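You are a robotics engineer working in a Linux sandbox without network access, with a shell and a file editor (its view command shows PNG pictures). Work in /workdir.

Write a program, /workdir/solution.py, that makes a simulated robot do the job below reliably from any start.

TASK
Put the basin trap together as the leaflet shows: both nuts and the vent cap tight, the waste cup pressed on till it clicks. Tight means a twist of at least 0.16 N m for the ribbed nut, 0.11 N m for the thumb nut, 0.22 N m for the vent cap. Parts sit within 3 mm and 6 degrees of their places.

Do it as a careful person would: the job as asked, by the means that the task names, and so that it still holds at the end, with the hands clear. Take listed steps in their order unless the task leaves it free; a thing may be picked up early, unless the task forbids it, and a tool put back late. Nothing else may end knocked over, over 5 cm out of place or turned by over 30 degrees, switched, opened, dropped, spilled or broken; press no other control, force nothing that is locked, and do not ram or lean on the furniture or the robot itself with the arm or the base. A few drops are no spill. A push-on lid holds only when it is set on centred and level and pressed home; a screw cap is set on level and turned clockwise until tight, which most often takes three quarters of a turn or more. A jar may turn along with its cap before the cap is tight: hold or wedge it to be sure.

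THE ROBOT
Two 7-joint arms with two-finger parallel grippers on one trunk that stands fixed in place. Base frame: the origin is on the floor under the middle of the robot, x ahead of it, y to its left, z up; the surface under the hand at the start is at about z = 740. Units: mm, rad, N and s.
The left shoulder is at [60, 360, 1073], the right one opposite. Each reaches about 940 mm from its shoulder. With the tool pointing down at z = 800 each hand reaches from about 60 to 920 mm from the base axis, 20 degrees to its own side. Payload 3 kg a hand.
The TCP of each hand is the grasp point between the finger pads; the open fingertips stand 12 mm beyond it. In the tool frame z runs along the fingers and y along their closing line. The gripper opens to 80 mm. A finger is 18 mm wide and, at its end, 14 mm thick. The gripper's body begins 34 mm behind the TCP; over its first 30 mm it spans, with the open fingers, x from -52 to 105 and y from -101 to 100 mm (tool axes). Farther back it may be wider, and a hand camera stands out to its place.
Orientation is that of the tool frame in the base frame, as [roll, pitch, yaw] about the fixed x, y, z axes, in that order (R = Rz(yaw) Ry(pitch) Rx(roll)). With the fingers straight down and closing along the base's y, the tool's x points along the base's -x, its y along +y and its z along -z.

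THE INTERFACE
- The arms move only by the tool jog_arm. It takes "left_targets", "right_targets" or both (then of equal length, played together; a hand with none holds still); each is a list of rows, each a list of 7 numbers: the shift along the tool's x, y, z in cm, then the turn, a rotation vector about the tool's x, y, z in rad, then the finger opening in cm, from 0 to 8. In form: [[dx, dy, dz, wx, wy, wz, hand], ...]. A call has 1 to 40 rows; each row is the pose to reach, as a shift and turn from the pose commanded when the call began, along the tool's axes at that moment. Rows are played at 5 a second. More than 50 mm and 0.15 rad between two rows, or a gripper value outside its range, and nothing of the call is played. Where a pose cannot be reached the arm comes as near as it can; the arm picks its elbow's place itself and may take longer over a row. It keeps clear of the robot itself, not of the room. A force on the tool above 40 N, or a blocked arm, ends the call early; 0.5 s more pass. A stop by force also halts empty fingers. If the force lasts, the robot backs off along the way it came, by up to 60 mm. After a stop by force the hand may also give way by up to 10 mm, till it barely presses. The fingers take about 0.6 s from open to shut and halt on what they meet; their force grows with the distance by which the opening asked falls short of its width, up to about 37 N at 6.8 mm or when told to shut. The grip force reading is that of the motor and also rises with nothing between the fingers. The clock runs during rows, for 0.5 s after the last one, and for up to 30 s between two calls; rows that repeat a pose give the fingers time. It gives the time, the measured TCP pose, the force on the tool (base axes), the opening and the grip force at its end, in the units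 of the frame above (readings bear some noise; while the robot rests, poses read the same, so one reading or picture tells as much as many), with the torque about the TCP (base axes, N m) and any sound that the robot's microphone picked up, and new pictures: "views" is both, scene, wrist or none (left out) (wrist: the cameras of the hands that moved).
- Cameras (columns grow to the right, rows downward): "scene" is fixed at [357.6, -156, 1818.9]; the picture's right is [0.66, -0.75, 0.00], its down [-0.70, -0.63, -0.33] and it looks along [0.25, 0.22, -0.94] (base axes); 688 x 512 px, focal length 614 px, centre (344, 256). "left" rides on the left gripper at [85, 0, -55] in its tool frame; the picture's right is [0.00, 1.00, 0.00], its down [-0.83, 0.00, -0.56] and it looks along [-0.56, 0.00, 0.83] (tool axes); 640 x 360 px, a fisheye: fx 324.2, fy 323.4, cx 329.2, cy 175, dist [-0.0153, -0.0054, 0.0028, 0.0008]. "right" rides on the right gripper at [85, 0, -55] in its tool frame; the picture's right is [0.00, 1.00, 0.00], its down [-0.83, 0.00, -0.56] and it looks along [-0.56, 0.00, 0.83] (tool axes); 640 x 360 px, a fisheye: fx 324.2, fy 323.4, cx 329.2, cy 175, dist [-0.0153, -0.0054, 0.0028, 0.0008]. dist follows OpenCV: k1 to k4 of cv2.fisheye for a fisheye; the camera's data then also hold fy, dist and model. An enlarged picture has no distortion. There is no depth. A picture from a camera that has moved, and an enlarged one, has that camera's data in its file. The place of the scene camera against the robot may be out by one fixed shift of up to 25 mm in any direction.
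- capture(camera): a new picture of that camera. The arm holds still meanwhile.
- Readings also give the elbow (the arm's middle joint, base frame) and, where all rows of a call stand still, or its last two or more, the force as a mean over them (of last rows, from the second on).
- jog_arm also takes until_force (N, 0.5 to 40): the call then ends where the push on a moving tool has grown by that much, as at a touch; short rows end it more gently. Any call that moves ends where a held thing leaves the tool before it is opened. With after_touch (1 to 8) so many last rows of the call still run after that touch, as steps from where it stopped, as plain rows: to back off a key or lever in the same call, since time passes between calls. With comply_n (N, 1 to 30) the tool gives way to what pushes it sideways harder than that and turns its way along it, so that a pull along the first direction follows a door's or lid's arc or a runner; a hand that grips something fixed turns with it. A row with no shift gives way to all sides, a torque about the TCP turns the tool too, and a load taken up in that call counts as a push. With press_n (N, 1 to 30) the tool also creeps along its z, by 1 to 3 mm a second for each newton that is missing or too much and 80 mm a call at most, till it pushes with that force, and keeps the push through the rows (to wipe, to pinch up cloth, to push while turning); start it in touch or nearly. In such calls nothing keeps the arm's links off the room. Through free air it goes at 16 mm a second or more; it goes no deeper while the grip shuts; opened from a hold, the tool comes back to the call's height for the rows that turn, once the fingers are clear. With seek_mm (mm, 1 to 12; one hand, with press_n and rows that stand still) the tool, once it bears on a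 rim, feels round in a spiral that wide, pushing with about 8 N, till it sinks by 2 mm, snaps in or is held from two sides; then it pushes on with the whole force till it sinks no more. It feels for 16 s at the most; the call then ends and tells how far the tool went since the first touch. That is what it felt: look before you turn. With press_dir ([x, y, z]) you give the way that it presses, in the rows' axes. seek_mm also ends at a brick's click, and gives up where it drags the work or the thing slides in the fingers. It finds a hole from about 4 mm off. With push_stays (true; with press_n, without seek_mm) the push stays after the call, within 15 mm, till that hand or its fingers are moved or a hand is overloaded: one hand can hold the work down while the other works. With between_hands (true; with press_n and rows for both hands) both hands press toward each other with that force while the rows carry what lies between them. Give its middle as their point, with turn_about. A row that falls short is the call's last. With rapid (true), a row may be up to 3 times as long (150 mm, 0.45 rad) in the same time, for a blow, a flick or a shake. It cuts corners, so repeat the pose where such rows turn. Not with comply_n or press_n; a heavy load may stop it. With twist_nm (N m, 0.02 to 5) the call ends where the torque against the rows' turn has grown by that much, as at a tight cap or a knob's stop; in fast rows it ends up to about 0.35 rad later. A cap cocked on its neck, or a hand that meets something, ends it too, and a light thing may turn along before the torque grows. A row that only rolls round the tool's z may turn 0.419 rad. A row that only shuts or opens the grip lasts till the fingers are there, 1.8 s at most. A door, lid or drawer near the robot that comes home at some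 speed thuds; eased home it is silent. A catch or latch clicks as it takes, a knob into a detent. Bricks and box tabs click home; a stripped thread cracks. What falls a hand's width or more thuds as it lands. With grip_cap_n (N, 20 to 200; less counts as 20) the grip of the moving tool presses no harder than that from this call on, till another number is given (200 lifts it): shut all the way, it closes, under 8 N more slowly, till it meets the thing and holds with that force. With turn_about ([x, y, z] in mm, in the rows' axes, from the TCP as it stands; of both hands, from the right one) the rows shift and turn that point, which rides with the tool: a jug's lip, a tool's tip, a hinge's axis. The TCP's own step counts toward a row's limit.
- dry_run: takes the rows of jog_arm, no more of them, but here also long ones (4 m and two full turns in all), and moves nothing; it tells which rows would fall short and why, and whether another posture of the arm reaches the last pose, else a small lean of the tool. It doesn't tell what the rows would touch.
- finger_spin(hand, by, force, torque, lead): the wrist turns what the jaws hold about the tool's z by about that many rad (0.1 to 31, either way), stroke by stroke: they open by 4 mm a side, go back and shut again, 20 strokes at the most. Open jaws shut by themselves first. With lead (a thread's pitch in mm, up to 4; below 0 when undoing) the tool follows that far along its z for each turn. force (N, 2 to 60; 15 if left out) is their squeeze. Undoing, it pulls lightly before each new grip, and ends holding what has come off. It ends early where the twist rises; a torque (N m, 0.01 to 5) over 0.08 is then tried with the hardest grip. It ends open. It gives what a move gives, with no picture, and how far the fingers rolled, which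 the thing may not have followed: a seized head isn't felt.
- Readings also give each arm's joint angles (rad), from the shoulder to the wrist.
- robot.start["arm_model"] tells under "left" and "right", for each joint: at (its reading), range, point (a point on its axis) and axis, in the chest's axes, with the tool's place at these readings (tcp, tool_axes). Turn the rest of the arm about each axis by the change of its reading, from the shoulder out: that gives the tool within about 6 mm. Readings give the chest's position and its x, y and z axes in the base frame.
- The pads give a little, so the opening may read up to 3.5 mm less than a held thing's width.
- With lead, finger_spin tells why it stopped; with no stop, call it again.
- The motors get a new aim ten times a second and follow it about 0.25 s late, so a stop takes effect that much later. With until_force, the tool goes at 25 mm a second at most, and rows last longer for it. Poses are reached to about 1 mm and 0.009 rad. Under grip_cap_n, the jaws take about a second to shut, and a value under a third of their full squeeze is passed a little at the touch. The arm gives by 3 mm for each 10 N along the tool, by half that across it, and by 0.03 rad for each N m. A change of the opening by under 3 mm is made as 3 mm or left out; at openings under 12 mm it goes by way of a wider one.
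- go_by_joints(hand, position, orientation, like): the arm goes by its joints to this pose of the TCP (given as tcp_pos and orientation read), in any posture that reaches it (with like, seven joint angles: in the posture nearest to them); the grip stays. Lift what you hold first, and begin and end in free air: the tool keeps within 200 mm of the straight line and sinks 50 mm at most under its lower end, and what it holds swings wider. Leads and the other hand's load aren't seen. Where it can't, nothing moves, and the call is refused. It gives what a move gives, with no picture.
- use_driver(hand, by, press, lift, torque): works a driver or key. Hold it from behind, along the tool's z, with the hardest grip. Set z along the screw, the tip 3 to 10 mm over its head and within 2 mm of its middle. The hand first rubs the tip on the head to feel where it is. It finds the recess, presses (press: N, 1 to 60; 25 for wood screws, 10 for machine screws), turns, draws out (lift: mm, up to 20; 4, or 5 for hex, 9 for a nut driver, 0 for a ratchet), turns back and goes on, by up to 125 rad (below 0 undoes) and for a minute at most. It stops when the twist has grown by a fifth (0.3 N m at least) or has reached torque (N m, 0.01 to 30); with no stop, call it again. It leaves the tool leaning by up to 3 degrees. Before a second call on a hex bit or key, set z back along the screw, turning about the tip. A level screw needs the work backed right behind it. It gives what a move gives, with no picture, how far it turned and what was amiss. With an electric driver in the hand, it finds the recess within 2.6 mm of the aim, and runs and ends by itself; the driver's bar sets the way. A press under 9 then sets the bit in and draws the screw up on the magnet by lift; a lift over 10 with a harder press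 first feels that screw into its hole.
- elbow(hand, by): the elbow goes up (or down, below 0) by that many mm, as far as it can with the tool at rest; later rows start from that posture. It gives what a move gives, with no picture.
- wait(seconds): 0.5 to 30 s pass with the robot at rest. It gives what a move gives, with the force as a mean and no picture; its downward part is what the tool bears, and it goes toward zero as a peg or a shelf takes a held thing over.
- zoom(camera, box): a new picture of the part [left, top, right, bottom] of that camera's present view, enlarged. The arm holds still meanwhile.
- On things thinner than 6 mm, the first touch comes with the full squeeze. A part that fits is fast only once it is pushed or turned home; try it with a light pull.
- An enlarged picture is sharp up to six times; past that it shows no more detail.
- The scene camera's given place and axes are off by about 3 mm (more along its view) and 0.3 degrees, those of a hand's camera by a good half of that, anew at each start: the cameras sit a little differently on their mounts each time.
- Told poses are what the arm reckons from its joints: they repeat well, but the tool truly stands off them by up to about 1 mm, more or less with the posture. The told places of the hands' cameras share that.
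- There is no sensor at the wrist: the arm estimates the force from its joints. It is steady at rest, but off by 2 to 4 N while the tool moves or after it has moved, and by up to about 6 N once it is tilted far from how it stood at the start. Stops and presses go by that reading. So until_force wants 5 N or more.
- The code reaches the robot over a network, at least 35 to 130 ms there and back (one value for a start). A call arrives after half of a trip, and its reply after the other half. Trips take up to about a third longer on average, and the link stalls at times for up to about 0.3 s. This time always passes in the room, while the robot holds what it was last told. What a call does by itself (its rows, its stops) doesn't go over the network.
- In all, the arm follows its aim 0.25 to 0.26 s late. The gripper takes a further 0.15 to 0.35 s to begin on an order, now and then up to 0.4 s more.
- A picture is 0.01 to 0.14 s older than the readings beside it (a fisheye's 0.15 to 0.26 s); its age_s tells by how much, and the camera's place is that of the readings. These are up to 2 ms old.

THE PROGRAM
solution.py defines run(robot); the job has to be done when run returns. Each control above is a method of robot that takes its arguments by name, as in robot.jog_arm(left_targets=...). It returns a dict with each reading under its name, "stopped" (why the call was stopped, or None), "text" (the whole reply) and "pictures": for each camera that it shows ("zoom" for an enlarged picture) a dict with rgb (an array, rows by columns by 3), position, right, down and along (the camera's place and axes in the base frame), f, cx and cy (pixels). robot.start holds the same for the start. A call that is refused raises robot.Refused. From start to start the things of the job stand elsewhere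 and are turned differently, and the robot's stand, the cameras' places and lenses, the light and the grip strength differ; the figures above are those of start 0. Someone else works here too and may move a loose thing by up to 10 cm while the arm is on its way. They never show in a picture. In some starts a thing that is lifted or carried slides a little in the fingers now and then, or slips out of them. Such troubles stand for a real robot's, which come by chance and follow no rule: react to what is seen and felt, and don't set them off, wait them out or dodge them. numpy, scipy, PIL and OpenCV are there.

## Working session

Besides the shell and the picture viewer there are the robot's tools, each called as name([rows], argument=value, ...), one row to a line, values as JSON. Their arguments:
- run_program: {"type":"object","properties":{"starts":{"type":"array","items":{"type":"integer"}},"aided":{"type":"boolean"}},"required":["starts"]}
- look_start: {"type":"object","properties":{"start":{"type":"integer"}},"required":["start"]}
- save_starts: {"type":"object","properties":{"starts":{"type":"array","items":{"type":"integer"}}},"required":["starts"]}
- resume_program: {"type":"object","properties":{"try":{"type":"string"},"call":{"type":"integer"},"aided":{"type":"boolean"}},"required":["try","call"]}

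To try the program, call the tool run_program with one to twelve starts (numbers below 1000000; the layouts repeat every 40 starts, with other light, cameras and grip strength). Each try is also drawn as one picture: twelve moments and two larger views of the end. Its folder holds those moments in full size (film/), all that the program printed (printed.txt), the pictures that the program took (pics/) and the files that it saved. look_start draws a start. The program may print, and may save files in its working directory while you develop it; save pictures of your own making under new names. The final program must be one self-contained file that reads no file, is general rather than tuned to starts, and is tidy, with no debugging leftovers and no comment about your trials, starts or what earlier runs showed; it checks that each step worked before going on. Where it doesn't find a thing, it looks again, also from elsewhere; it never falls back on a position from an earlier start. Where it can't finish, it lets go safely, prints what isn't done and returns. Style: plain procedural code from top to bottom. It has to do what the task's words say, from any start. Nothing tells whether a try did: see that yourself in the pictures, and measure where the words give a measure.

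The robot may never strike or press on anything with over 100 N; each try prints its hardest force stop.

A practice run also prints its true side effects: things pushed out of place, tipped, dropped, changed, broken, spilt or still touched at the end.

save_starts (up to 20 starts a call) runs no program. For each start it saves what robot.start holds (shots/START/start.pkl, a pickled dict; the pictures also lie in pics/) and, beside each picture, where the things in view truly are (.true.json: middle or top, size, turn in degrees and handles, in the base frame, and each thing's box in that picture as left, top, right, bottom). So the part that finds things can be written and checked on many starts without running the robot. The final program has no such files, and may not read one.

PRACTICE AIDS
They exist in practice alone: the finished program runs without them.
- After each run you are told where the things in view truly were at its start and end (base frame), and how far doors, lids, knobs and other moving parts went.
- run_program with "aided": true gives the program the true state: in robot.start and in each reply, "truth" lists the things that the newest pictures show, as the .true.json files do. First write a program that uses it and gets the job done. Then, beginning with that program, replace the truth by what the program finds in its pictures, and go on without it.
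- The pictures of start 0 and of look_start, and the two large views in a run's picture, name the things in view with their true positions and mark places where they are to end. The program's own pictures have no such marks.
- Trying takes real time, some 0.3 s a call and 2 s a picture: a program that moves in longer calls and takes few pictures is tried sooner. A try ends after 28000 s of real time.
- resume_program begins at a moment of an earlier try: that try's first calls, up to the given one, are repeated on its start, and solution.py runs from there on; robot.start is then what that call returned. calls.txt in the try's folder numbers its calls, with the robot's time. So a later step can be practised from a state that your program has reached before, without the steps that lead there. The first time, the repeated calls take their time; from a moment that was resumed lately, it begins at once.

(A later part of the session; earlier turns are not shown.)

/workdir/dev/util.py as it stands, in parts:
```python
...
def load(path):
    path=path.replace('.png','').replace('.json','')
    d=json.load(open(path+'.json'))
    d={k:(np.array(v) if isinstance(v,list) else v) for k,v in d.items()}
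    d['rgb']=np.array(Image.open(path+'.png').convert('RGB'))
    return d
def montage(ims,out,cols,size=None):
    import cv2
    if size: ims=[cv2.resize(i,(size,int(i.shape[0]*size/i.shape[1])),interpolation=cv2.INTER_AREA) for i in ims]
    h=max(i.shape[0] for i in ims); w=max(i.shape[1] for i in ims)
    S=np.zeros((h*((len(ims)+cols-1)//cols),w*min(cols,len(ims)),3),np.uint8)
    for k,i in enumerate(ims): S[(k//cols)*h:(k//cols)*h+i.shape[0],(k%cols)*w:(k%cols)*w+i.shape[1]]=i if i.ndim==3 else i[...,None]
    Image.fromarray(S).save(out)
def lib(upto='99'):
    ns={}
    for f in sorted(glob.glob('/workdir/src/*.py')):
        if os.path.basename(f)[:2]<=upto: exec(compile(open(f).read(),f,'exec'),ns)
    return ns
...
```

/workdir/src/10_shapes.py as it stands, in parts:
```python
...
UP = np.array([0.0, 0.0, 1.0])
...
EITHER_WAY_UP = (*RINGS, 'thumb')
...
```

```bash
cd /workdir; f(){ awk '/FIT .* examine/{n++; if($0~/share (0.[89]|1.0)/ && m++<2) print; next}{m=0; print}' ; }; grep -A95 "== mount gasket" runs/039_start98/log.txt | f | head -75 | cut -c1-210; echo; echo ==== 41;  sed -n '/== mount washer/,/== mount nut/p' runs/039_start41/log.txt | f | grep -v "let_go\|set_on<" | cut -c1-200 | head -90
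```

```text
[264 t753] == mount gasket
[266 t759]   FIT 47 aim_at gasket [809.95 317.51 757.  ] d(tool) [ 3.1 -0.7  0. ] tilt [ 0.1 -0.2] up 0 share 0.98 sup 78 col 0.87  true [809.0, 316.0, 760.0] tilt 0
[267 t760] take<fetch  l [795.  335.6 783.2] w 18.2 F [-1.2  0.   2.8]  
[268 t762] take<fetch  l [795.6 336.3 768.9] w 18.2 F [-0.2  1.1  3.8] {'until_force': 5} ['TOUCH']
[269 t763] take<fetch  l [795.4 336.2 769.9] w 18.2 F [-0.1  0.7  3.3]  
[270 t765] take<fetch  l [795.4 336.3 769.9] w 7.0 F [0.9 0.7 2.4]  
[271 t766] take<fetch  l [795.4 336.3 795.4] w 7.0 F [ 1.9  1.3 -0.9]  
[274 t771]   FIT 48 check_load gasket [ 791.35  116.54 1007.19] d(tool) [-0.8  0.5  0.5] tilt [0.2 0. ] up 0 share 0.97 sup 58 col 0.81  true [790.0, 115.0, 1011.0] tilt 0
[275 t771]   FIT 49 set_on cup [791.47 116.75 900.42] d(tool) [-0.3  0.1 -0.3] tilt [-0.2  0.2] up 0 share 0.89 sup 55 col 0.88  true [790.0, 116.0, 934.0] tilt 0
[276 t774] set_on<mount  l [797.5 139.  984.1] w 7.0 F [0.4 2.5 3.2]  
[277 t777] set_on<mount  l [797.7 139.  957.2] w 7.0 F [-0.3  0.8  5. ] {'until_force': 6} ['TOUCH']
[278 t778] let_go<set_on  l [798.8 141.1 957.7] w 16.0 F [0.  0.9 4.6]  
[279 t780] let_go<set_on  l [798.6 140.8 991.8] w 16.0 F [0.4 0.5 2. ]  
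[279 t780] == in_place left gasket
[282 t784]   FIT 50 in_place gasket [792.13 121.   942.5 ] d(tool) [ 3.   3.3 -3.2] tilt [5.1 4.5] up 7 share 0.98 sup 78 col 0.84  true [791.0, 120.0, 946.0] tilt 7
[282 t784]   -> False
[282 t784] !! TROUBLE in mount the black gasket is not where it should be
[282 t784] == mount gasket
[282 t784] == search gasket
[285 t787]   FIT 52 examine gasket [792.16 121.05 942.77] d(tool) [ 3.   3.4 -3.5] tilt [5.1 4.5] up 7 share 0.96 sup 75 col 0.84  true [791.0, 120.0, 946.0] tilt 7
[285 t787]   FIT 54 examine gasket [792.16 121.05 942.77] d(tool) [3.  3.4 4.5] tilt [5.1 4.6] up 7 share 0.91 sup 81 col 0.84  true [791.0, 120.0, 946.0] tilt 7
[285 t787]   -> (array([792.16, 121.05, 942.77]), array([0.03, 0.12, 0.99]))
[287 t799]   FIT 63 aim_at gasket [792.6  121.06 942.56] d(tool) [-0.4 -0.2  0.2] tilt [-3.7  5.2] up 7 share 0.97 sup 77 col 0.88  true [791.0, 120.0, 946.0] tilt 7
[288 t801] take<fetch  l [783.1 143.3 970. ] w 17.3 F [1.9 0.8 2.1]  
[289 t802] take<fetch  l [783.5 142.9 957.4] w 17.3 F [0.4 1.1 1.9] {'until_force': 5} ['TOUCH']
[290 t804] take<fetch  l [783.5 143.  957.4] w 17.3 F [0.5 1.  1.9]  
[291 t805] take<fetch  l [782.4 143.  986.3] w 17.3 F [0.5 2.5 0.6]  
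[291 t805] !! TROUBLE in mount the black gasket is not where it should be
[291 t805] == mount gasket
[291 t805] == search gasket
[294 t810]   FIT 65 examine gasket [792.12 120.83 942.64] d(tool) [ 2.8  3.2 -3.4] tilt [5.  4.4] up 7 share 0.96 sup 75 col 0.83  true [791.0, 120.0, 946.0] tilt 7
[294 t810]   FIT 67 examine gasket [792.12 120.83 942.64] d(tool) [2.9 3.3 4.6] tilt [5.  4.4] up 7 share 0.93 sup 83 col 0.83  true [791.0, 120.0, 946.0] tilt 7
[294 t810]   -> (array([792.12, 120.83, 942.64]), array([0.03, 0.12, 0.99]))
[296 t821]   FIT 76 aim_at gasket [792.71 120.65 942.75] d(tool) [-0.5 -0.4 -0.1] tilt [-4.1  5.4] up 7 share 0.97 sup 77 col 0.88  true [791.0, 120.0, 946.0] tilt 7
[297 t823] take<fetch  l [783.6 142.4 970.5] w 17.0 F [1.  0.5 2. ]  
[298 t824] take<fetch  l [783.7 142.9 957.5] w 17.0 F [0.2 0.6 3.4] {'until_force': 5} ['TOUCH']
[299 t826] take<fetch  l [783.7 142.8 957.5] w 17.0 F [0.2 0.5 3.2]  
[300 t827] take<fetch  l [783.4 142.7 987.6] w 17.0 F [1.4 0.5 0.4]  
[300 t827] !! TROUBLE in mount the black gasket is not where it should be
[300 t827] == mount gasket
[300 t827] == search gasket
[303 t832]   FIT 78 examine gasket [792.03 120.66 942.53] d(tool) [ 2.7  3.1 -3.2] tilt [5.  4.6] up 7 share 0.95 sup 76 col 0.86  true [791.0, 120.0, 946.0] tilt 7
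[303 t832]   FIT 80 examine gasket [792.03 120.66 942.54] d(tool) [2.7 3.1 4.8] tilt [4.9 4.6] up 7 share 0.93 sup 84 col 0.86  true [791.0, 120.0, 946.0] tilt 7
[303 t832]   -> (array([792.03, 120.66, 942.54]), array([0.03, 0.12, 0.99]))
[305 t843] press_down<mount  l [791.3 116.6 993.6] w 56.0 F [-0.6  3.   2.8]  
[306 t846] press_down<mount  l [791.2 115.4 962.8] w 44.2 F [-0.4  1.5  4.1] {'until_force': 6} ['TOUCH']
[307 t847] press_down<mount  l [791.8 117.3 993.8] w 44.2 F [-0.4  1.1  1.2]  
[309 t853] press_down<mount  l [791.5 117.3 993.7] w 44.2 F [0.9 1.  1.3]  
[310 t856] press_down<mount  l [791.5 116.3 962.9] w 44.2 F [1.  0.  3.3] {'until_force': 6} ['TOUCH']
[311 t858] press_down<mount  l [790.3 117.9 993.9] w 44.2 F [3.6 0.  0.2]  
[311 t858] == in_place left gasket
[313 t862]   FIT 89 in_place gasket [792.09 120.85 942.35] d(tool) [ 2.9  3.3 -3. ] tilt [5.3 4.7] up 7 share 0.98 sup 79 col 0.85  true [791.0, 120.0, 946.0] tilt 7
[313 t862]   -> False
[313 t862] == search gasket
[316 t865]   FIT 91 examine gasket [792.02 120.83 942.52] d(tool) [ 2.9  3.1 -3.2] tilt [4.9 4.4] up 7 share 0.94 sup 73 col 0.83  true [791.0, 120.0, 946.0] tilt 7
[316 t865]   FIT 93 examine gasket [792.01 120.83 942.52] d(tool) [2.9 3.1 4.8] tilt [4.9 4.4] up 7 share 0.94 sup 85 col 0.83  true [791.0, 120.0, 946.0] tilt 7
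[316 t865]   -> (array([792.01, 120.83, 942.52]), array([0.03, 0.12, 0.99]))
[318 t875]   FIT 102 aim_at gasket [792.8  120.81 942.72] d(tool) [-0.7 -0.3 -0.2] tilt [-4.   5.1] up 7 share 0.97 sup 76 col 0.87  true [791.0, 120.0, 946.0] tilt 7
[319 t876] take<fetch  l [783.5 142.6 969.9] w 17.0 F [-1.6  1.8  2.3]  
[320 t878] take<fetch  l [783.4 142.6 957.7] w 17.0 F [-0.4  2.2  3.6] {'until_force': 5} ['TOUCH']
[321 t879] take<fetch  l [783.5 142.5 957.7] w 17.0 F [-0.4  2.2  3.5]  
[322 t881] take<fetch  l [784.1 143.3 987.3] w 17.0 F [0.9 1.6 2.6]  
[322 t881] !! TROUBLE in mount the black gasket is not where it should be
[322 t881] == mount gasket
[322 t881] == search gasket
[325 t885]   FIT 104 examine gasket [791.94 120.62 942.89] d(tool) [ 2.8  3.  -3.6] tilt [5.4 4.5] up 7 share 0.95 sup 74 col 0.85  true [791.0, 120.0, 946.0] tilt 7
[325 t885]   FIT 106 examine gasket [791.94 120.63 942.9 ] d(tool) [2.7 3.  4.4] tilt [5.3 4.5] up 7 share 0.92 sup 81 col 0.85  true [791.0, 120.0, 946.0] tilt 7
[325 t885]   -> (array([791.94, 120.63, 942.9 ]), array([0.03, 0.12, 0.99]))
[327 t896]   FIT 115 aim_at gasket [792.71 120.64 942.65] d(tool) [-0.7 -0.3  0.3] tilt [-4.1  5. ] up 7 share 0.97 sup 78 col 0.92  true [791.0, 120.0, 946.0] tilt 7
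[328 t898] take<fetch  l [783.5 142.6 969.9] w 17.0 F [0.3 1.4 3.7]  
[329 t900] take<fetch  l [783.7 143.  957.4] w 17.0 F [-0.5  1.4  4.7] {'until_force': 5} ['TOUCH']
[330 t901] take<fetch  l [783.8 142.9 957.4] w 17.0 F [-0.6  1.4  4.8]  
[331 t902] take<fetch  l [782.9 142.2 987.3] w 17.0 F [-0.3  1.1  1.4]  
[331 t902] !! TROUBLE in mount the black gasket is not where it should be
[331 t902] == mount gasket

==== 41
[80 t196] == mount washer
[82 t201]   FIT 15 aim_at washer [632.2   77.8  756.52] d(tool) [-1.8 -1.5  0.5] tilt [ 0.3 -0.2] up 0 share 0.99 sup 66 col 0.86  true [631.0, 79.0, 761.0] tilt 0
[83 t202] take<fetch  l [648.3  84.5 784. ] w 15.4 F [-0.5  2.4  2.3]  
[84 t204] take<fetch  l [648.8  84.  769.9] w 15.4 F [-0.6  1.5  3.1] {'until_force': 5} ['TOUCH']
[85 t205] take<fetch  l [649.4  84.4 771.2] w 15.4 F [0.2 1.1 1.6]  
[86 t208] take<fetch  l [649.   83.9 771.3] w 5.1 F [-0.3  1.3  1.6]  
[87 t209] take<fetch  l [648.3  83.8 796.9] w 5.1 F [-1.1  1.  -2. ]  
[90 t213]   FIT 16 check_load washer [593.23 -35.42 959.53] d(tool) [-1.2  1.5  0.7] tilt [ 0.4 -0.1] up 6 share 1.00 sup 48 col 0.89  true [592.0, -34.0, 964.0] tilt 6
[91 t213]   FIT 17 set_on pipe [591.88 -35.39 834.55] d(tool) [-0.1  0.2 -0. ] tilt [-0.3  6.3] up 0 share 0.96 sup 44 col 0.96  true [591.0, -35.0, 877.0] tilt 0
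[98 t224] == in_place left washer
[100 t227]   FIT 18 in_place washer [590.45 -32.55 860.03] d(tool) [3.1 0.  5. ] tilt [-7.3  0.5] up 7 share 0.71 sup 4 col 0.01  true [590.0, -35.0, 917.0] tilt 17
[100 t227]   -> False
[100 t227] !! TROUBLE in mount the blue washer is not where it should be
[100 t227] == mount washer
[100 t227] == search washer
[103 t230]   FIT 20 examine washer [592.4  -40.68 858.38] d(tool) [-5.2  0.8  6.6] tilt [27.5 -7.8] up 30 share 0.83 sup 19 col 0.17  true [590.0, -35.0, 917.0] tilt 17
[103 t230]   FIT 30 examine washer [590.44 -36.26 912.3 ] d(tool) [-0.5 -0.5 -7.3] tilt [ 4.5 16.3] up 17 share 0.96 sup 49 col 0.94  true [590.0, -35.0, 917.0] tilt 17
[103 t230]   -> (array([590.43, -36.19, 912.39]), array([0.27, 0.11, 0.96]))
[105 t245] press_down<mount  l [591.4 -35.4 947.3] w 39.7 F [0.  1.6 2.4]  
[106 t247] press_down<mount  l [591.8 -35.7 939.2] w 34.6 F [-0.7  2.5  2.2] {'until_force': 6} ['TOUCH']
[107 t247] press_down<mount  l [591.8 -35.4 947.9] w 34.6 F [-0.5  1.1  0.3]  
[110 t254] press_down<mount  l [591.7 -34.8 948. ] w 34.6 F [-0.2  2.4  1.2]  
[111 t256] press_down<mount  l [591.9 -35.3 936. ] w 34.6 F [-0.4  0.2  2.7] {'until_force': 6} ['TOUCH']
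[112 t256] press_down<mount  l [591.2 -34.8 947.9] w 34.6 F [-1.   1.   0.4]  
[112 t256] == in_place left washer
[115 t262]   FIT 45 in_place washer [590.32 -32.88 859.8 ] d(tool) [ 2.8 -0.2  5.2] tilt [-7.4  1.4] up 8 share 0.71 sup 5 col 0.01  true [591.0, -34.0, 917.0] tilt 17
[115 t262]   -> False
[115 t262] == search washer
[118 t266]   FIT 57 examine washer [590.43 -35.93 912.61] d(tool) [-0.2 -0.5 -7.6] tilt [ 1.3 16.8] up 17 share 0.99 sup 52 col 0.92  true [591.0, -34.0, 917.0] tilt 17
[118 t266]   FIT 59 examine washer [590.42 -35.93 912.62] d(tool) [-0.2 -0.5  0.4] tilt [ 1.2 16.9] up 17 share 0.98 sup 68 col 0.92  true [591.0, -34.0, 917.0] tilt 17
[118 t266]   -> (array([590.41, -35.94, 912.61]), array([0.29, 0.06, 0.96]))
[120 t278]   FIT 72 aim_at washer [590.13 -36.09 913.04] d(tool) [-0.1 -0.4 -0.3] tilt [-0.1 -0.4] up 17 share 0.99 sup 57 col 0.92  true [591.0, -34.0, 917.0] tilt 17
[121 t280] take<fetch  l [577.4 -39.1 944.8] w 20.5 F [-0.8  1.1  1.9]  
[122 t281] take<fetch  l [577.9 -39.3 926.2] w 20.3 F [0.1 1.  2.2] {'until_force': 5} 
[123 t282] take<fetch  l [578.1 -39.1 931.1] w 20.3 F [-1.   0.7 -0.8]  
[124 t284] take<fetch  l [578.3 -39.1 931.5] w 8.4 F [0.2 1.3 1.2]  
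[125 t286] take<fetch  l [578.3 -39.1 931.5] w 20.3 F [-0.6  0.8  0.4]  
[126 t287] take<fetch  l [577.7 -39.3 956.5] w 20.3 F [-1.  -0.2  0. ]  
[126 t287] !! TROUBLE in mount the blue washer is not where it should be
[126 t287] == mount washer
[126 t287] == search washer
[129 t290]   FIT 74 examine washer [591.48 -40.56 858.6 ] d(tool) [-4.9 -0.1  6.4] tilt [22.9  0.6] up 24 share 0.86 sup 18 col 0.01  true [590.0, -35.0, 917.0] tilt 18
[129 t290]   FIT 84 examine washer [589.89 -36.63 912.46] d(tool) [-0.8 -1.2 -7.5] tilt [ 3.7 16.8] up 18 share 0.96 sup 47 col 0.92  true [590.0, -35.0, 917.0] tilt 18
[129 t290]   -> (array([589.89, -36.48, 912.69]), array([0.29, 0.09, 0.95]))
[131 t302]   FIT 99 aim_at washer [590.24 -37.01 912.71] d(tool) [-0.6  0.2 -0.1] tilt [0.7 0.1] up 18 share 0.98 sup 55 col 0.90  true [590.0, -35.0, 917.0] tilt 18
[132 t304] take<fetch  l [578.7 -40.9 944.2] w 19.9 F [ 0.2 -0.6  2.5]  
[133 t305] take<fetch  l [578.1 -41.7 926.5] w 19.9 F [-1.6 -0.8  1.8] {'until_force': 5} 
[134 t306] take<fetch  l [578.1 -41.5 931.3] w 19.9 F [-1.5 -0.4 -0.6]  
[135 t308] take<fetch  l [578.6 -41.1 931.7] w 8.4 F [1.4 2.1 0.5]  
[136 t310] take<fetch  l [578.6 -41.2 931.7] w 20.3 F [0.5 0.8 1.1]  
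[137 t311] take<fetch  l [578.4 -41.6 956.6] w 20.3 F [-0.8 -0.5 -0.7]  
[137 t311] !! TROUBLE in mount the blue washer is not where it should be
[137 t311] == mount washer
[137 t311] == search washer
[140 t314]   FIT 101 examine washer [592.27 -40.65 858.8 ] d(tool) [-5.1  0.6  6.2] tilt [25.5 -6. ] up 27 share 0.88 sup 19 col 0.15  true [590.0, -35.0, 916.0] tilt 18
[140 t314]   FIT 111 examine washer [589.98 -36.46 911.74] d(tool) [-0.6 -1.  -6.7] tilt [ 3.6 17.7] up 18 share 0.97 sup 49 col 0.93  true [590.0, -35.0, 916.0] tilt 18
[140 t314]   -> (array([589.97, -36.44, 911.77]), array([0.3 , 0.1 , 0.95]))
[142 t327]   FIT 126 aim_at washer [590.11 -36.38 912.5 ] d(tool) [ 0.  -0.1 -0.7] tilt [-0.1 -0.3] up 18 share 0.98 sup 56 col 0.92  true [590.0, -35.0, 916.0] tilt 18
[143 t329] take<fetch  l [578.9 -40.8 943.4] w 19.8 F [-0.7  0.5  2.6]  
[144 t330] take<fetch  l [578.3 -41.5 925.6] w 19.8 F [0.9 0.8 2.8] {'until_force': 5} 
[145 t332] take<fetch  l [578.6 -41.4 930.3] w 19.8 F [ 0.  -0.1  0.5]  
[146 t333] take<fetch  l [579.2 -40.9 930.9] w 8.6 F [0.6 0.4 0.4]  
[147 t335] take<fetch  l [579.2 -40.9 930.9] w 20.5 F [-0.1  0.   0.1]  
[148 t336] take<fetch  l [578.7 -41.1 955.6] w 20.5 F [-0.8  0.4  0.9]  
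[148 t336] !! TROUBLE in mount the blue washer is not where it should be
[148 t336] == mount washer
[148 t336] == search washer
[151 t339]   FIT 127 examine washer [591.78 -37.2  864.22] d(tool) [-1.6  0.7  0.8] tilt [-0.2 -0.2] up 0 share 0.95 sup 44 col 0.86  true [591.0, -36.0, 869.0] tilt 0
[151 t339]   FIT 128 examine washer [591.81 -37.23 864.25] d(tool) [-1.7  0.7  0.8] tilt [ 0.1 -0.5] up 0 share 0.96 sup 44 col 0.86  true [591.0, -36.0, 869.0] tilt 0
[151 t339]   -> (array([591.81, -37.24, 864.24]), array([-0.,  0.,  1.]))
[153 t355] press_down<mount  l [591.7 -35.1 947. ] w 43.9 F [0.3 1.6 0.9]  
[154 t361] press_down<mount  l [592.  -35.1 886.4] w 35.0 F [-0.1  1.6  2.3] {'until_force': 6} ['TOUCH']
[155 t363] press_down<mount  l [591.8 -35.  948. ] w 35.0 F [-1.   1.2  0.7]  
[157 t368] press_down<mount  l [591.7 -35.  947.7] w 35.0 F [-1.   2.5  1. ]  
[158 t374] press_down<mount  l [592.4 -35.9 886.3] w 35.0 F [-0.7  1.7  1.4] {'until_force': 6} ['TOUCH']
[159 t375] press_down<mount  l [591.3 -34.9 947.6] w 35.0 F [-0.2  0.6 -1.8]  
[159 t375] == in_place left washer
[161 t380]   FIT 153 in_place washer [591.48 -37.05 864.34] d(tool) [-1.5  0.4  0.7] tilt [0.2 0.1] up 0 share 0.92 sup 46 col 0.87  true [591.0, -36.0, 869.0] tilt 0
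[161 t380]   -> True
[161 t380] == mount nut
```

```bash
cd /workdir; for s in 52 56 55; do grep -B2 "TROUBLE in mount" runs/039_start$s/log.txt | cut -c1-200; done; grep "thumb" runs/039_start83/log.txt | cut -c1-200 | head -40; python3 - <<'EOF'
import sys; sys.path.insert(0,'dev')
from util import *
import pickle,cv2
ims=[]
for f in ('039_start53/fit_010_thumb','039_start53/fit_017_thumb','039_start53/fit_019_thumb'):
    d=pickle.load(open('runs/'+f+'.pkl','rb')); ims.append(cv2.imdecode(d['pic']['rgb'],1))
ims.append(np.array(Image.open('runs/039_start53/fit_019_thumb.jpg')))
montage(ims,'/tmp/m.png',4,400)
EOF
```

```text
[185 t482] take<fetch  r [ 522.5 -392.8  774.5] w 60.4 F [ 0.8 -1.3  0.9]  
[186 t483] take<fetch  r [ 523.  -393.   810.3] w 60.4 F [-0.8 -1.1 -1.8]  
[186 t483] !! TROUBLE in mount the vent cap is not where it should be
[199 t557]   FIT 37 in_place cap [591.72  26.56 875.69] d(tool) [ 0.8  0.1 -2.7] tilt [ 5.5 -0.9] up 5 share 0.75 sup 1 col 0.91  true [590.0, 25.0, 893.0] tilt 0
[199 t557]   -> False
[199 t557] !! TROUBLE in mount the vent cap is not where it should be
[147 t403] == mount seat
[149 t408]   FIT 27 aim_at seat [547.73 -45.81 743.55] d(tool) [-7.5  6.5 -3.6] tilt [-0.2 -0.3] up 0 share 0.08 sup -89 col 0.17  true [552.0, -94.0, 752.0] tilt 0
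[149 t408] !! TROUBLE in mount the valve seat is not where it should be
[21 t49]   -> pipe[507, 311, 740]0.74 washer[621, 92, 757]0.65 nut[467, 1, 740]0.59 ring[629, 332, 757]0.68 seat[483, -486, 740]0.66 float[531, -445, 740]0.74 cap[412, -364, 740]0.71 cup[405, 130, 740
[53 t136] == bring thumb
[65 t177] == bring thumb
[69 t193]   FIT 10 aim_at thumb [ 662.79 -103.95  739.08] d(tool) [-2.6 -1.3  1.2] tilt [-5.4 -0.2] up 0 share 0.97 sup 42 col 0.88  true [662.0, -104.0, 746.0] tilt 0
[275 t755] == mount thumb
[279 t769]   FIT 51 aim_at thumb [451.54 -99.31 739.41] d(tool) [-1.  -0.7  0.6] tilt [-0.1  0.2] up 0 share 0.94 sup 41 col 0.88  true [452.0, -99.0, 746.0] tilt 0
[284 t777] !! TROUBLE in mount the thumb nut slipped out of the fingers
[284 t777] == mount thumb
[284 t777] == search thumb
[291 t788]   -> thumb[448, -97, 740]0.80 cover[570, -331, 740]0.89
[294 t802]   FIT 52 examine thumb [446.76 -97.82 752.59] d(tool) [-0.9 -1.2 -0.2] tilt [0.  0.2] up 180 share 0.96 sup 44 col 0.89  true [447.0, -97.0, 746.0] tilt 0
[294 t802]   FIT 53 examine thumb [446.76 -97.81 752.6 ] d(tool) [-0.9 -1.2 -0.2] tilt [-0.   0.1] up 180 share 0.96 sup 44 col 0.90  true [447.0, -97.0, 746.0] tilt 0
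[294 t802]   FIT 54 examine thumb [446.76 -97.82 740.19] d(tool) [-0.9 -1.2 -0.2] tilt [ 0.  -0.2] up 0 share 0.98 sup 46 col 0.89  true [447.0, -97.0, 746.0] tilt 0
[294 t802]   FIT 55 examine thumb [446.76 -97.82 740.18] d(tool) [-0.9 -1.2 -0.2] tilt [-0.  -0.2] up 0 share 0.98 sup 45 col 0.89  true [447.0, -97.0, 746.0] tilt 0
[294 t802]   FIT 56 examine thumb [442.61 -95.08 749.35] d(tool) [2.2 3.7 2.8] tilt [-9.5 53.1] up 110 share 0.45 sup -18 col 0.91  true [447.0, -97.0, 746.0] tilt 0
[294 t802]   FIT 57 examine thumb [453.53 -97.03 742.75] d(tool) [0.2 2.4 9.4] tilt [-15.1 -52.2] up 71 share 0.41 sup -21 col 0.95  true [447.0, -97.0, 746.0] tilt 0
[298 t823]   FIT 58 aim_at thumb [446.32 -97.75 739.17] d(tool) [0.2 0.4 0.8] tilt [-0.1 -0. ] up 0 share 0.97 sup 42 col 0.89  true [447.0, -97.0, 746.0] tilt 0
[305 t834]   FIT 59 check_load thumb [ 588.95  -36.34 1006.43] d(tool) [-0.9  0.3  1.1] tilt [0.4 0.4] up 1 share 1.00 sup 32 col 0.86  true [589.0, -36.0, 1014.0] tilt 0
[310 t842] == screw_thumb_nut 
[311 t845] park<screw_thumb_nut  r [ 589.5  -37.8 1016.6] w 36.6 F [-0.8  0.2 -4.2]  
[312 t850] park<screw_thumb_nut  r [ 348.3 -430.6 1121.1] w 36.6 F [ 1.2  2.4 -3.7]  
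[314 t857] hold_cup<screw_thumb_nut  l [618.2  26.5 922.1] w 61.8 F [ 1.8  1.6 -3.4]  
[315 t861] hold_cup<screw_thumb_nut  l [591.4 -35.5 917.3] w 61.8 F [ 1.6  2.1 -2. ] {'until_force': 8} 
[316 t863] hold_cup<screw_thumb_nut  l [590.9 -35.4 918.8] w 39.9 F [1.3 2.  1.6]  
[318 t870] screw_tight<screw_thumb_nut  r [591.3 -36.6 976.8] w 39.6 F [ 0.4  0.2 -2.8] {'until_force': 5} 
[319 t872] screw_tight<screw_thumb_nut  r [590.8 -36.5 976.6] w 23.7 F [-1.2  1.3 -3.2]  
[323 t1035] screw_tight<screw_thumb_nut  r [590.4 -35.5 972.5] w 37.8 F [-0.1 -0.2 -4.8]  
[324 t1036] screw_tight<screw_thumb_nut  r [590.  -36.7 997.8] w 37.8 F [-1.1  1.2 -3.5]  
[325 t1037] park<screw_thumb_nut  r [ 590.2  -36.6 1004.1] w 37.8 F [-0.7  0.9 -5. ]  
[326 t1043] park<screw_thumb_nut  r [ 350.6 -430.5 1123.4] w 37.8 F [ 0.1  1.  -3.9]  
[327 t1046] leave_cup<screw_thumb_nut  l [590.8 -35.3 918.7] w 61.8 F [ 1.9  2.2 -2.2]  
[328 t1048] leave_cup<screw_thumb_nut  l [618.   26.9 922.8] w 61.8 F [ 2.4 -0.4 -2.1]  
[329 t1051] leave_cup<screw_thumb_nut  l [ 617.9   26.4 1172.4] w 61.8 F [ 0.6 -0.9 -1.5]  
[330 t1054] == in_place right thumb
[332 t1060]   FIT 61 in_place thumb [590.4  -36.38 956.21] d(tool) [ 0.9 -0.7  0.3] tilt [-0.3 -0. ] up 0 share 0.92 sup 40 col 0.86  true [590.0, -36.0, 963.0] tilt 0
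[342 t1078]   FIT 64 set_on thumb [590.46 -36.33 956.47] d(tool) [-0.3 -0.1  0. ] tilt [0.1 0.2] up 0 share 0.90 sup 36 col 0.84  true [590.0, -36.0, 963.0] tilt 0
```

View /tmp/m.png

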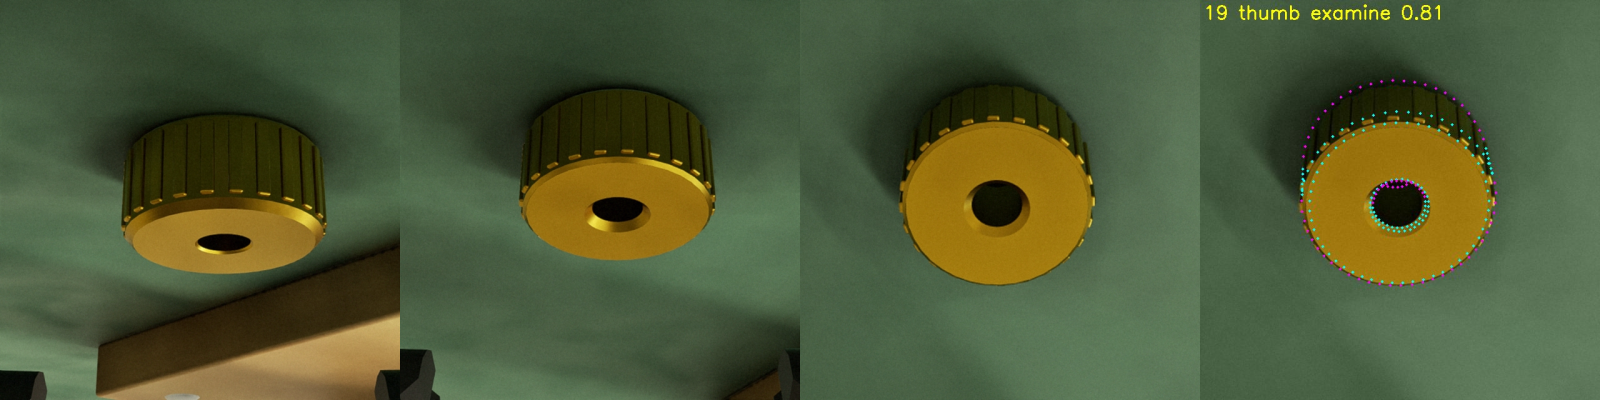

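```bash
cd /workdir
grep -B9 "TROUBLE in mount" runs/039_start52/log.txt | cut -c1-260; sed -n '/== mount washer/,/== in_place/p' runs/039_start41/log.txt | head -18 | tail -11| cut -c1-200;  sed -n '/== mount washer/,/== in_place/p' runs/038_start51/log.txt | head -18 | tail -11| cut -c1-200; grep "\-> (array" runs/038_start51/log.txt | cut -c1-200
python3 - <<'EOF'
import sys; sys.path.insert(0,'dev')
from util import *
import pickle,cv2
ims=[]
for f in ('039_start53/fit_010_thumb','039_start53/fit_019_thumb'):
    d=pickle.load(open('runs/'+f+'.pkl','rb')); im=cv2.imdecode(d['pic']['rgb'],1); h,w=im.shape[:2]
    im=im[int(h*.17):int(h*.77),int(w*.2):int(w*.85)]; ims.append(np.uint8(255*(im/255)**0.6))
ims.append(np.array(Image.open('runs/039_start56/fit_037_cap.jpg')))
montage(ims,'/tmp/m.png',3,600)
EOF
```

```text
[179 t469]   FIT 34 in_place float [640.72 -73.97 874.36] d(tool) [ 0.2 -0.3 -0.4] tilt [-0.1 -0.1] up 0 share 0.90 sup 25 col 0.96  true [641.0, -75.0, 891.0] tilt 0
[179 t469]   -> True
[179 t469] == mount cap
[181 t474]   FIT 35 aim_at cap [ 523.87 -390.91  739.27] d(tool) [1.4 0.1 0.7] tilt [0.  0.1] up 0 share 0.99 sup 44 col 0.92  true [524.0, -392.0, 761.0] tilt 0
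[182 t476] take<fetch  r [ 522.3 -392.4  799.1] w 60.0 F [-0.6 -1.1  0.3]  
[183 t478] take<fetch  r [ 523.2 -393.1  773.9] w 60.0 F [-1.  -0.8  1.8] {'until_force': 8} 
[184 t480] take<fetch  r [ 522.4 -392.8  774.5] w 0.0 F [ 0.9 -1.1  0.9]  
[185 t482] take<fetch  r [ 522.5 -392.8  774.5] w 60.4 F [ 0.8 -1.3  0.9]  
[186 t483] take<fetch  r [ 523.  -393.   810.3] w 60.4 F [-0.8 -1.1 -1.8]  
[186 t483] !! TROUBLE in mount the vent cap is not where it should be
[90 t213]   FIT 16 check_load washer [593.23 -35.42 959.53] d(tool) [-1.2  1.5  0.7] tilt [ 0.4 -0.1] up 6 share 1.00 sup 48 col 0.89  true [592.0, -34.0, 964.0] tilt 6
[91 t213]   FIT 17 set_on pipe [591.88 -35.39 834.55] d(tool) [-0.1  0.2 -0. ] tilt [-0.3  6.3] up 0 share 0.96 sup 44 col 0.96  true [591.0, -35.0, 877.0] tilt 0
[92 t216] set_on<mount  l [605.  -31.9 942.1] w 5.1 F [-0.2  1.6  1.6]  
[93 t218] set_on<mount  l [604.8 -31.8 937. ] w 5.1 F [0.8 1.4 2.4]  
[94 t218] set_on<mount  l [606.5 -31.7 936.1] w 5.1 F [0.3 1.6 3.6]  
[95 t219] set_on<mount  l [606.6 -32.2 933.4] w 5.1 F [-0.6  2.6  4.8] {'until_force': 6} 
[96 t220] set_on<mount  l [607.7 -31.7 933. ] w 5.1 F [-0.8  0.6  2.5]  
[97 t222] let_go<set_on  l [607.7 -31.7 933. ] w 18.2 F [-1.   1.8  1.1]  
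[98 t224] let_go<set_on  l [607.4 -31.6 967.6] w 18.2 F [-1.1  1.4 -0.6]  
[98 t224] == in_place left washer
[100 t227] == mount washer
[94 t219]   FIT 16 check_load washer [587.34 115.91 955.25] d(tool) [-0.2 -0.9  4.3] tilt [-0.1  0.3] up 6 share 0.98 sup 49 col 0.93  true [587.0, 116.0, 960.0] tilt 6
[95 t219]   FIT 17 set_on pipe [588.86 115.39 834.44] d(tool) [-0.2  0.   0.1] tilt [-0.4  6.1] up 0 share 0.81 sup 23 col 0.96  true [590.0, 115.0, 877.0] tilt 0
[96 t222] set_on<mount  l [602.8 121.7 945.1] w 4.7 F [ 0.   0.  -0.7]  
[97 t223] set_on<mount  l [602.5 120.2 940.4] w 4.7 F [ 0.6 -0.8 -0.1]  
[98 t224] set_on<mount  l [604.7 121.7 939.5] w 4.7 F [-1.  -1.3 -0.1]  
[99 t225] set_on<mount  l [604.1 121.3 935.7] w 4.7 F [-1.1 -1.8  0.8] {'until_force': 6} 
[100 t226] set_on<mount  l [605.  121.8 934.7] w 4.7 F [-0.8  1.9 -0.1]  
[101 t228] let_go<set_on  l [604.9 122.1 934.8] w 17.7 F [-0.8  0.3 -1. ]  
[102 t230] let_go<set_on  l [604.8 121.5 970.2] w 17.7 F [-1.4  1.2 -1.1]  
[102 t230] == in_place left washer
[104 t233] == mount washer
[107 t236]   -> (array([589.54, 115.23, 911.08]), array([-0.23, -0.11,  0.97]))
```

View /tmp/m.png

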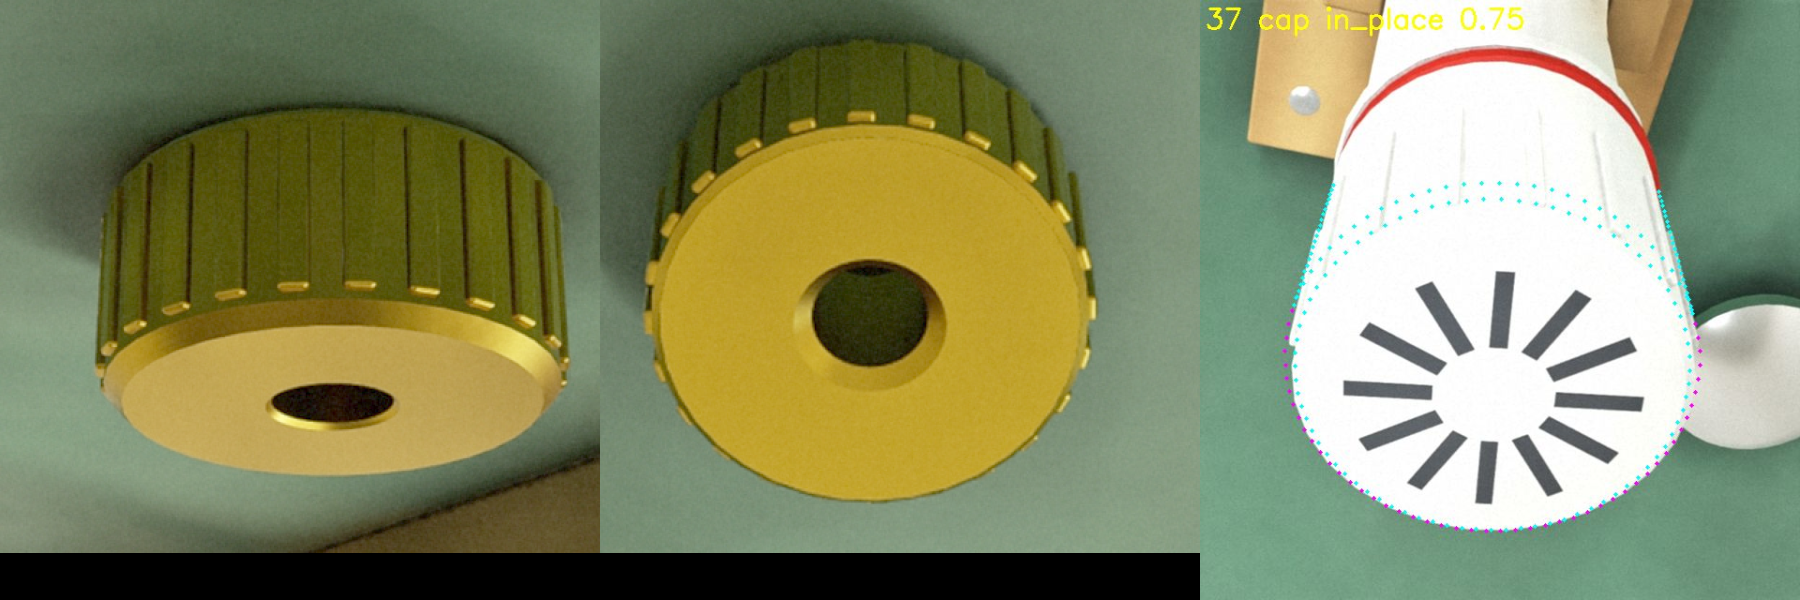

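```bash
cd /workdir; for n in washer ring gasket; do echo == $n; for d in runs/03[789]*; do a=$(grep -m1 "check_load $n " $d/log.txt | sed 's/.*d(tool) \(\[[^]]*\]\) tilt \(\[[^]]*\]\).*/\1 \2/'); b=$(grep -m1 -A2 "== in_place .* $n$" $d/log.txt | tail -1 | sed 's/.*-> //'); w=$(grep -m1 -A3 "check_load $n " $d/log.txt | grep -m1 -o " w [0-9.]*"); echo "${d#runs/} $a $w $b"; done; done | column -c 200
cat > /tmp/t.py <<'EOF'
import sys; sys.path.insert(0,'dev')
from util import *
import pickle,cv2
L=lib(); UP=L['UP']
np.set_printoptions(suppress=True,precision=1,linewidth=200)
fs=['039_start53/fit_010','039_start53/fit_017','039_start53/fit_011','039_start53/fit_018','038_start45/fit_064','039_start83/fit_052','039_start83/fit_051','039_start83/fit_058','039_start83/fit_059','039_start83/fit_061']
for H in (12,12.4):
  L['PROFILE']['thumb']=[(4.2,0),(11.55,0),(12.05,0.5),(12.05,H-1.2),(10.8,H),(3.5,H),(3.2,H-.3),(3.2,1)]; L['HEIGHT']['thumb']=H
  for f in fs:
    d=pickle.load(open('runs/'+f+'_thumb.pkl','rb'))
    p=dict(d['pic']); p['rgb']=cv2.imdecode(p['rgb'],1); p['hidden']=cv2.imdecode(p['hidden'],0)
    foot=d['foot']+(d['axis']*12.4 if d['axis'][2]<0 else 0); r=[]
    if foot[2]<760: foot[2]=740
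    for ft,ax in ((foot,UP),(foot+UP*H,-UP)):
        o=L['fit_part'](p,'thumb',ft,ax,8,5,0,-99,d['k']['stack']); r.append('%s %.2f %.0f'%(o.foot+ax*H/2,o.share,o.support))
    print(H,f,d['who'],r,d.get('true') and (d['true']['centre'],d['true']['tilt']))
EOF
python3 /tmp/t.py
```

```text
12 039_start53/fit_010 aim_at ['[ 695.  -183.   746.5] 0.96 32', '[ 694.6 -183.4  746.3] 0.69 8'] ([698.0, -182.0, 746.0], 0)
12 039_start53/fit_017 aim_at ['[ 711.7 -206.9  747.3] 0.89 19', '[ 711.2 -207.1  747. ] 0.96 42'] None
12 039_start53/fit_011 examine ['[ 711.6 -208.7  751. ] 0.79 3', '[ 711.9 -208.3  749.9] 0.89 41'] None
12 039_start53/fit_018 examine ['[ 724.  -219.5  750.8] 0.81 7', '[ 724.3 -219.   749.6] 0.89 41'] ([727.0, -218.0, 746.0], 180)
12 038_start45/fit_064 examine ['[ 596.1 -172.6  749.4] 0.95 40', '[ 596.6 -171.5  747.5] 0.72 5'] ([598.0, -171.0, 746.0], 0)
12 039_start83/fit_052 examine ['[447.1 -94.7 750.2] 0.89 33', '[446.9 -96.  748.2] 0.75 10'] ([447.0, -97.0, 746.0], 0)
12 039_start83/fit_051 aim_at ['[ 449.8 -101.3  748.4] 0.90 29', '[ 450.3 -100.8  747.2] 0.72 4'] ([452.0, -99.0, 746.0], 0)
12 039_start83/fit_058 aim_at ['[444.8 -99.9 748.1] 0.93 32', '[445.2 -99.3 747. ] 0.73 4'] ([447.0, -97.0, 746.0], 0)
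12 039_start83/fit_059 check_load ['[ 588.6  -37.3 1013.5] 0.66 8', '[ 587.5  -41.7 1016.8] 0.53 -6'] ([589.0, -36.0, 1014.0], 0)
12 039_start83/fit_061 in_place ['[589.9 -38.2 965. ] 0.78 17', '[589.9 -35.4 962.5] 0.00 -99'] ([590.0, -36.0, 963.0], 0)
12.4 039_start53/fit_010 aim_at ['[ 696.1 -182.1  745.8] 0.93 30', '[ 697.1 -181.1  745. ] 0.67 -3'] ([698.0, -182.0, 746.0], 0)
12.4 039_start53/fit_017 aim_at ['[ 713.1 -206.1  746.1] 0.81 9', '[ 711.2 -207.1  746.8] 0.91 38'] None
12.4 039_start53/fit_011 examine ['[ 711.9 -208.4  750.6] 0.86 10', '[ 711.9 -208.4  749.7] 0.94 44'] None
12.4 039_start53/fit_018 examine ['[ 724.2 -219.2  750.4] 0.81 6', '[ 724.3 -219.1  749.4] 0.94 44'] ([727.0, -218.0, 746.0], 180)
12.4 038_start45/fit_064 examine ['[ 596.  -172.8  749.4] 0.87 34', '[ 596.7 -171.2  746.9] 0.74 8'] ([598.0, -171.0, 746.0], 0)
12.4 039_start83/fit_052 examine ['[447.  -95.8 748.9] 0.94 31', '[446.8 -96.3 747.7] 0.76 12'] ([447.0, -97.0, 746.0], 0)
12.4 039_start83/fit_051 aim_at ['[ 449.7 -101.5  748.4] 0.81 25', '[ 450.2 -100.8  747. ] 0.65 -1'] ([452.0, -99.0, 746.0], 0)
12.4 039_start83/fit_058 aim_at ['[ 444.3 -100.7  748.8] 0.84 31', '[445.2 -99.4 746.8] 0.71 3'] ([447.0, -97.0, 746.0], 0)
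12.4 039_start83/fit_059 check_load ['[ 589.   -36.1 1012.6] 0.48 -6', '[ 587.9  -40.3 1015.8] 0.61 -2'] ([589.0, -36.0, 1014.0], 0)
12.4 039_start83/fit_061 in_place ['[589.9 -38.3 964.8] 0.75 15', '[589.9 -35.4 962.7] 0.00 -99'] ([590.0, -36.0, 963.0], 0)bash: column: command not found
```

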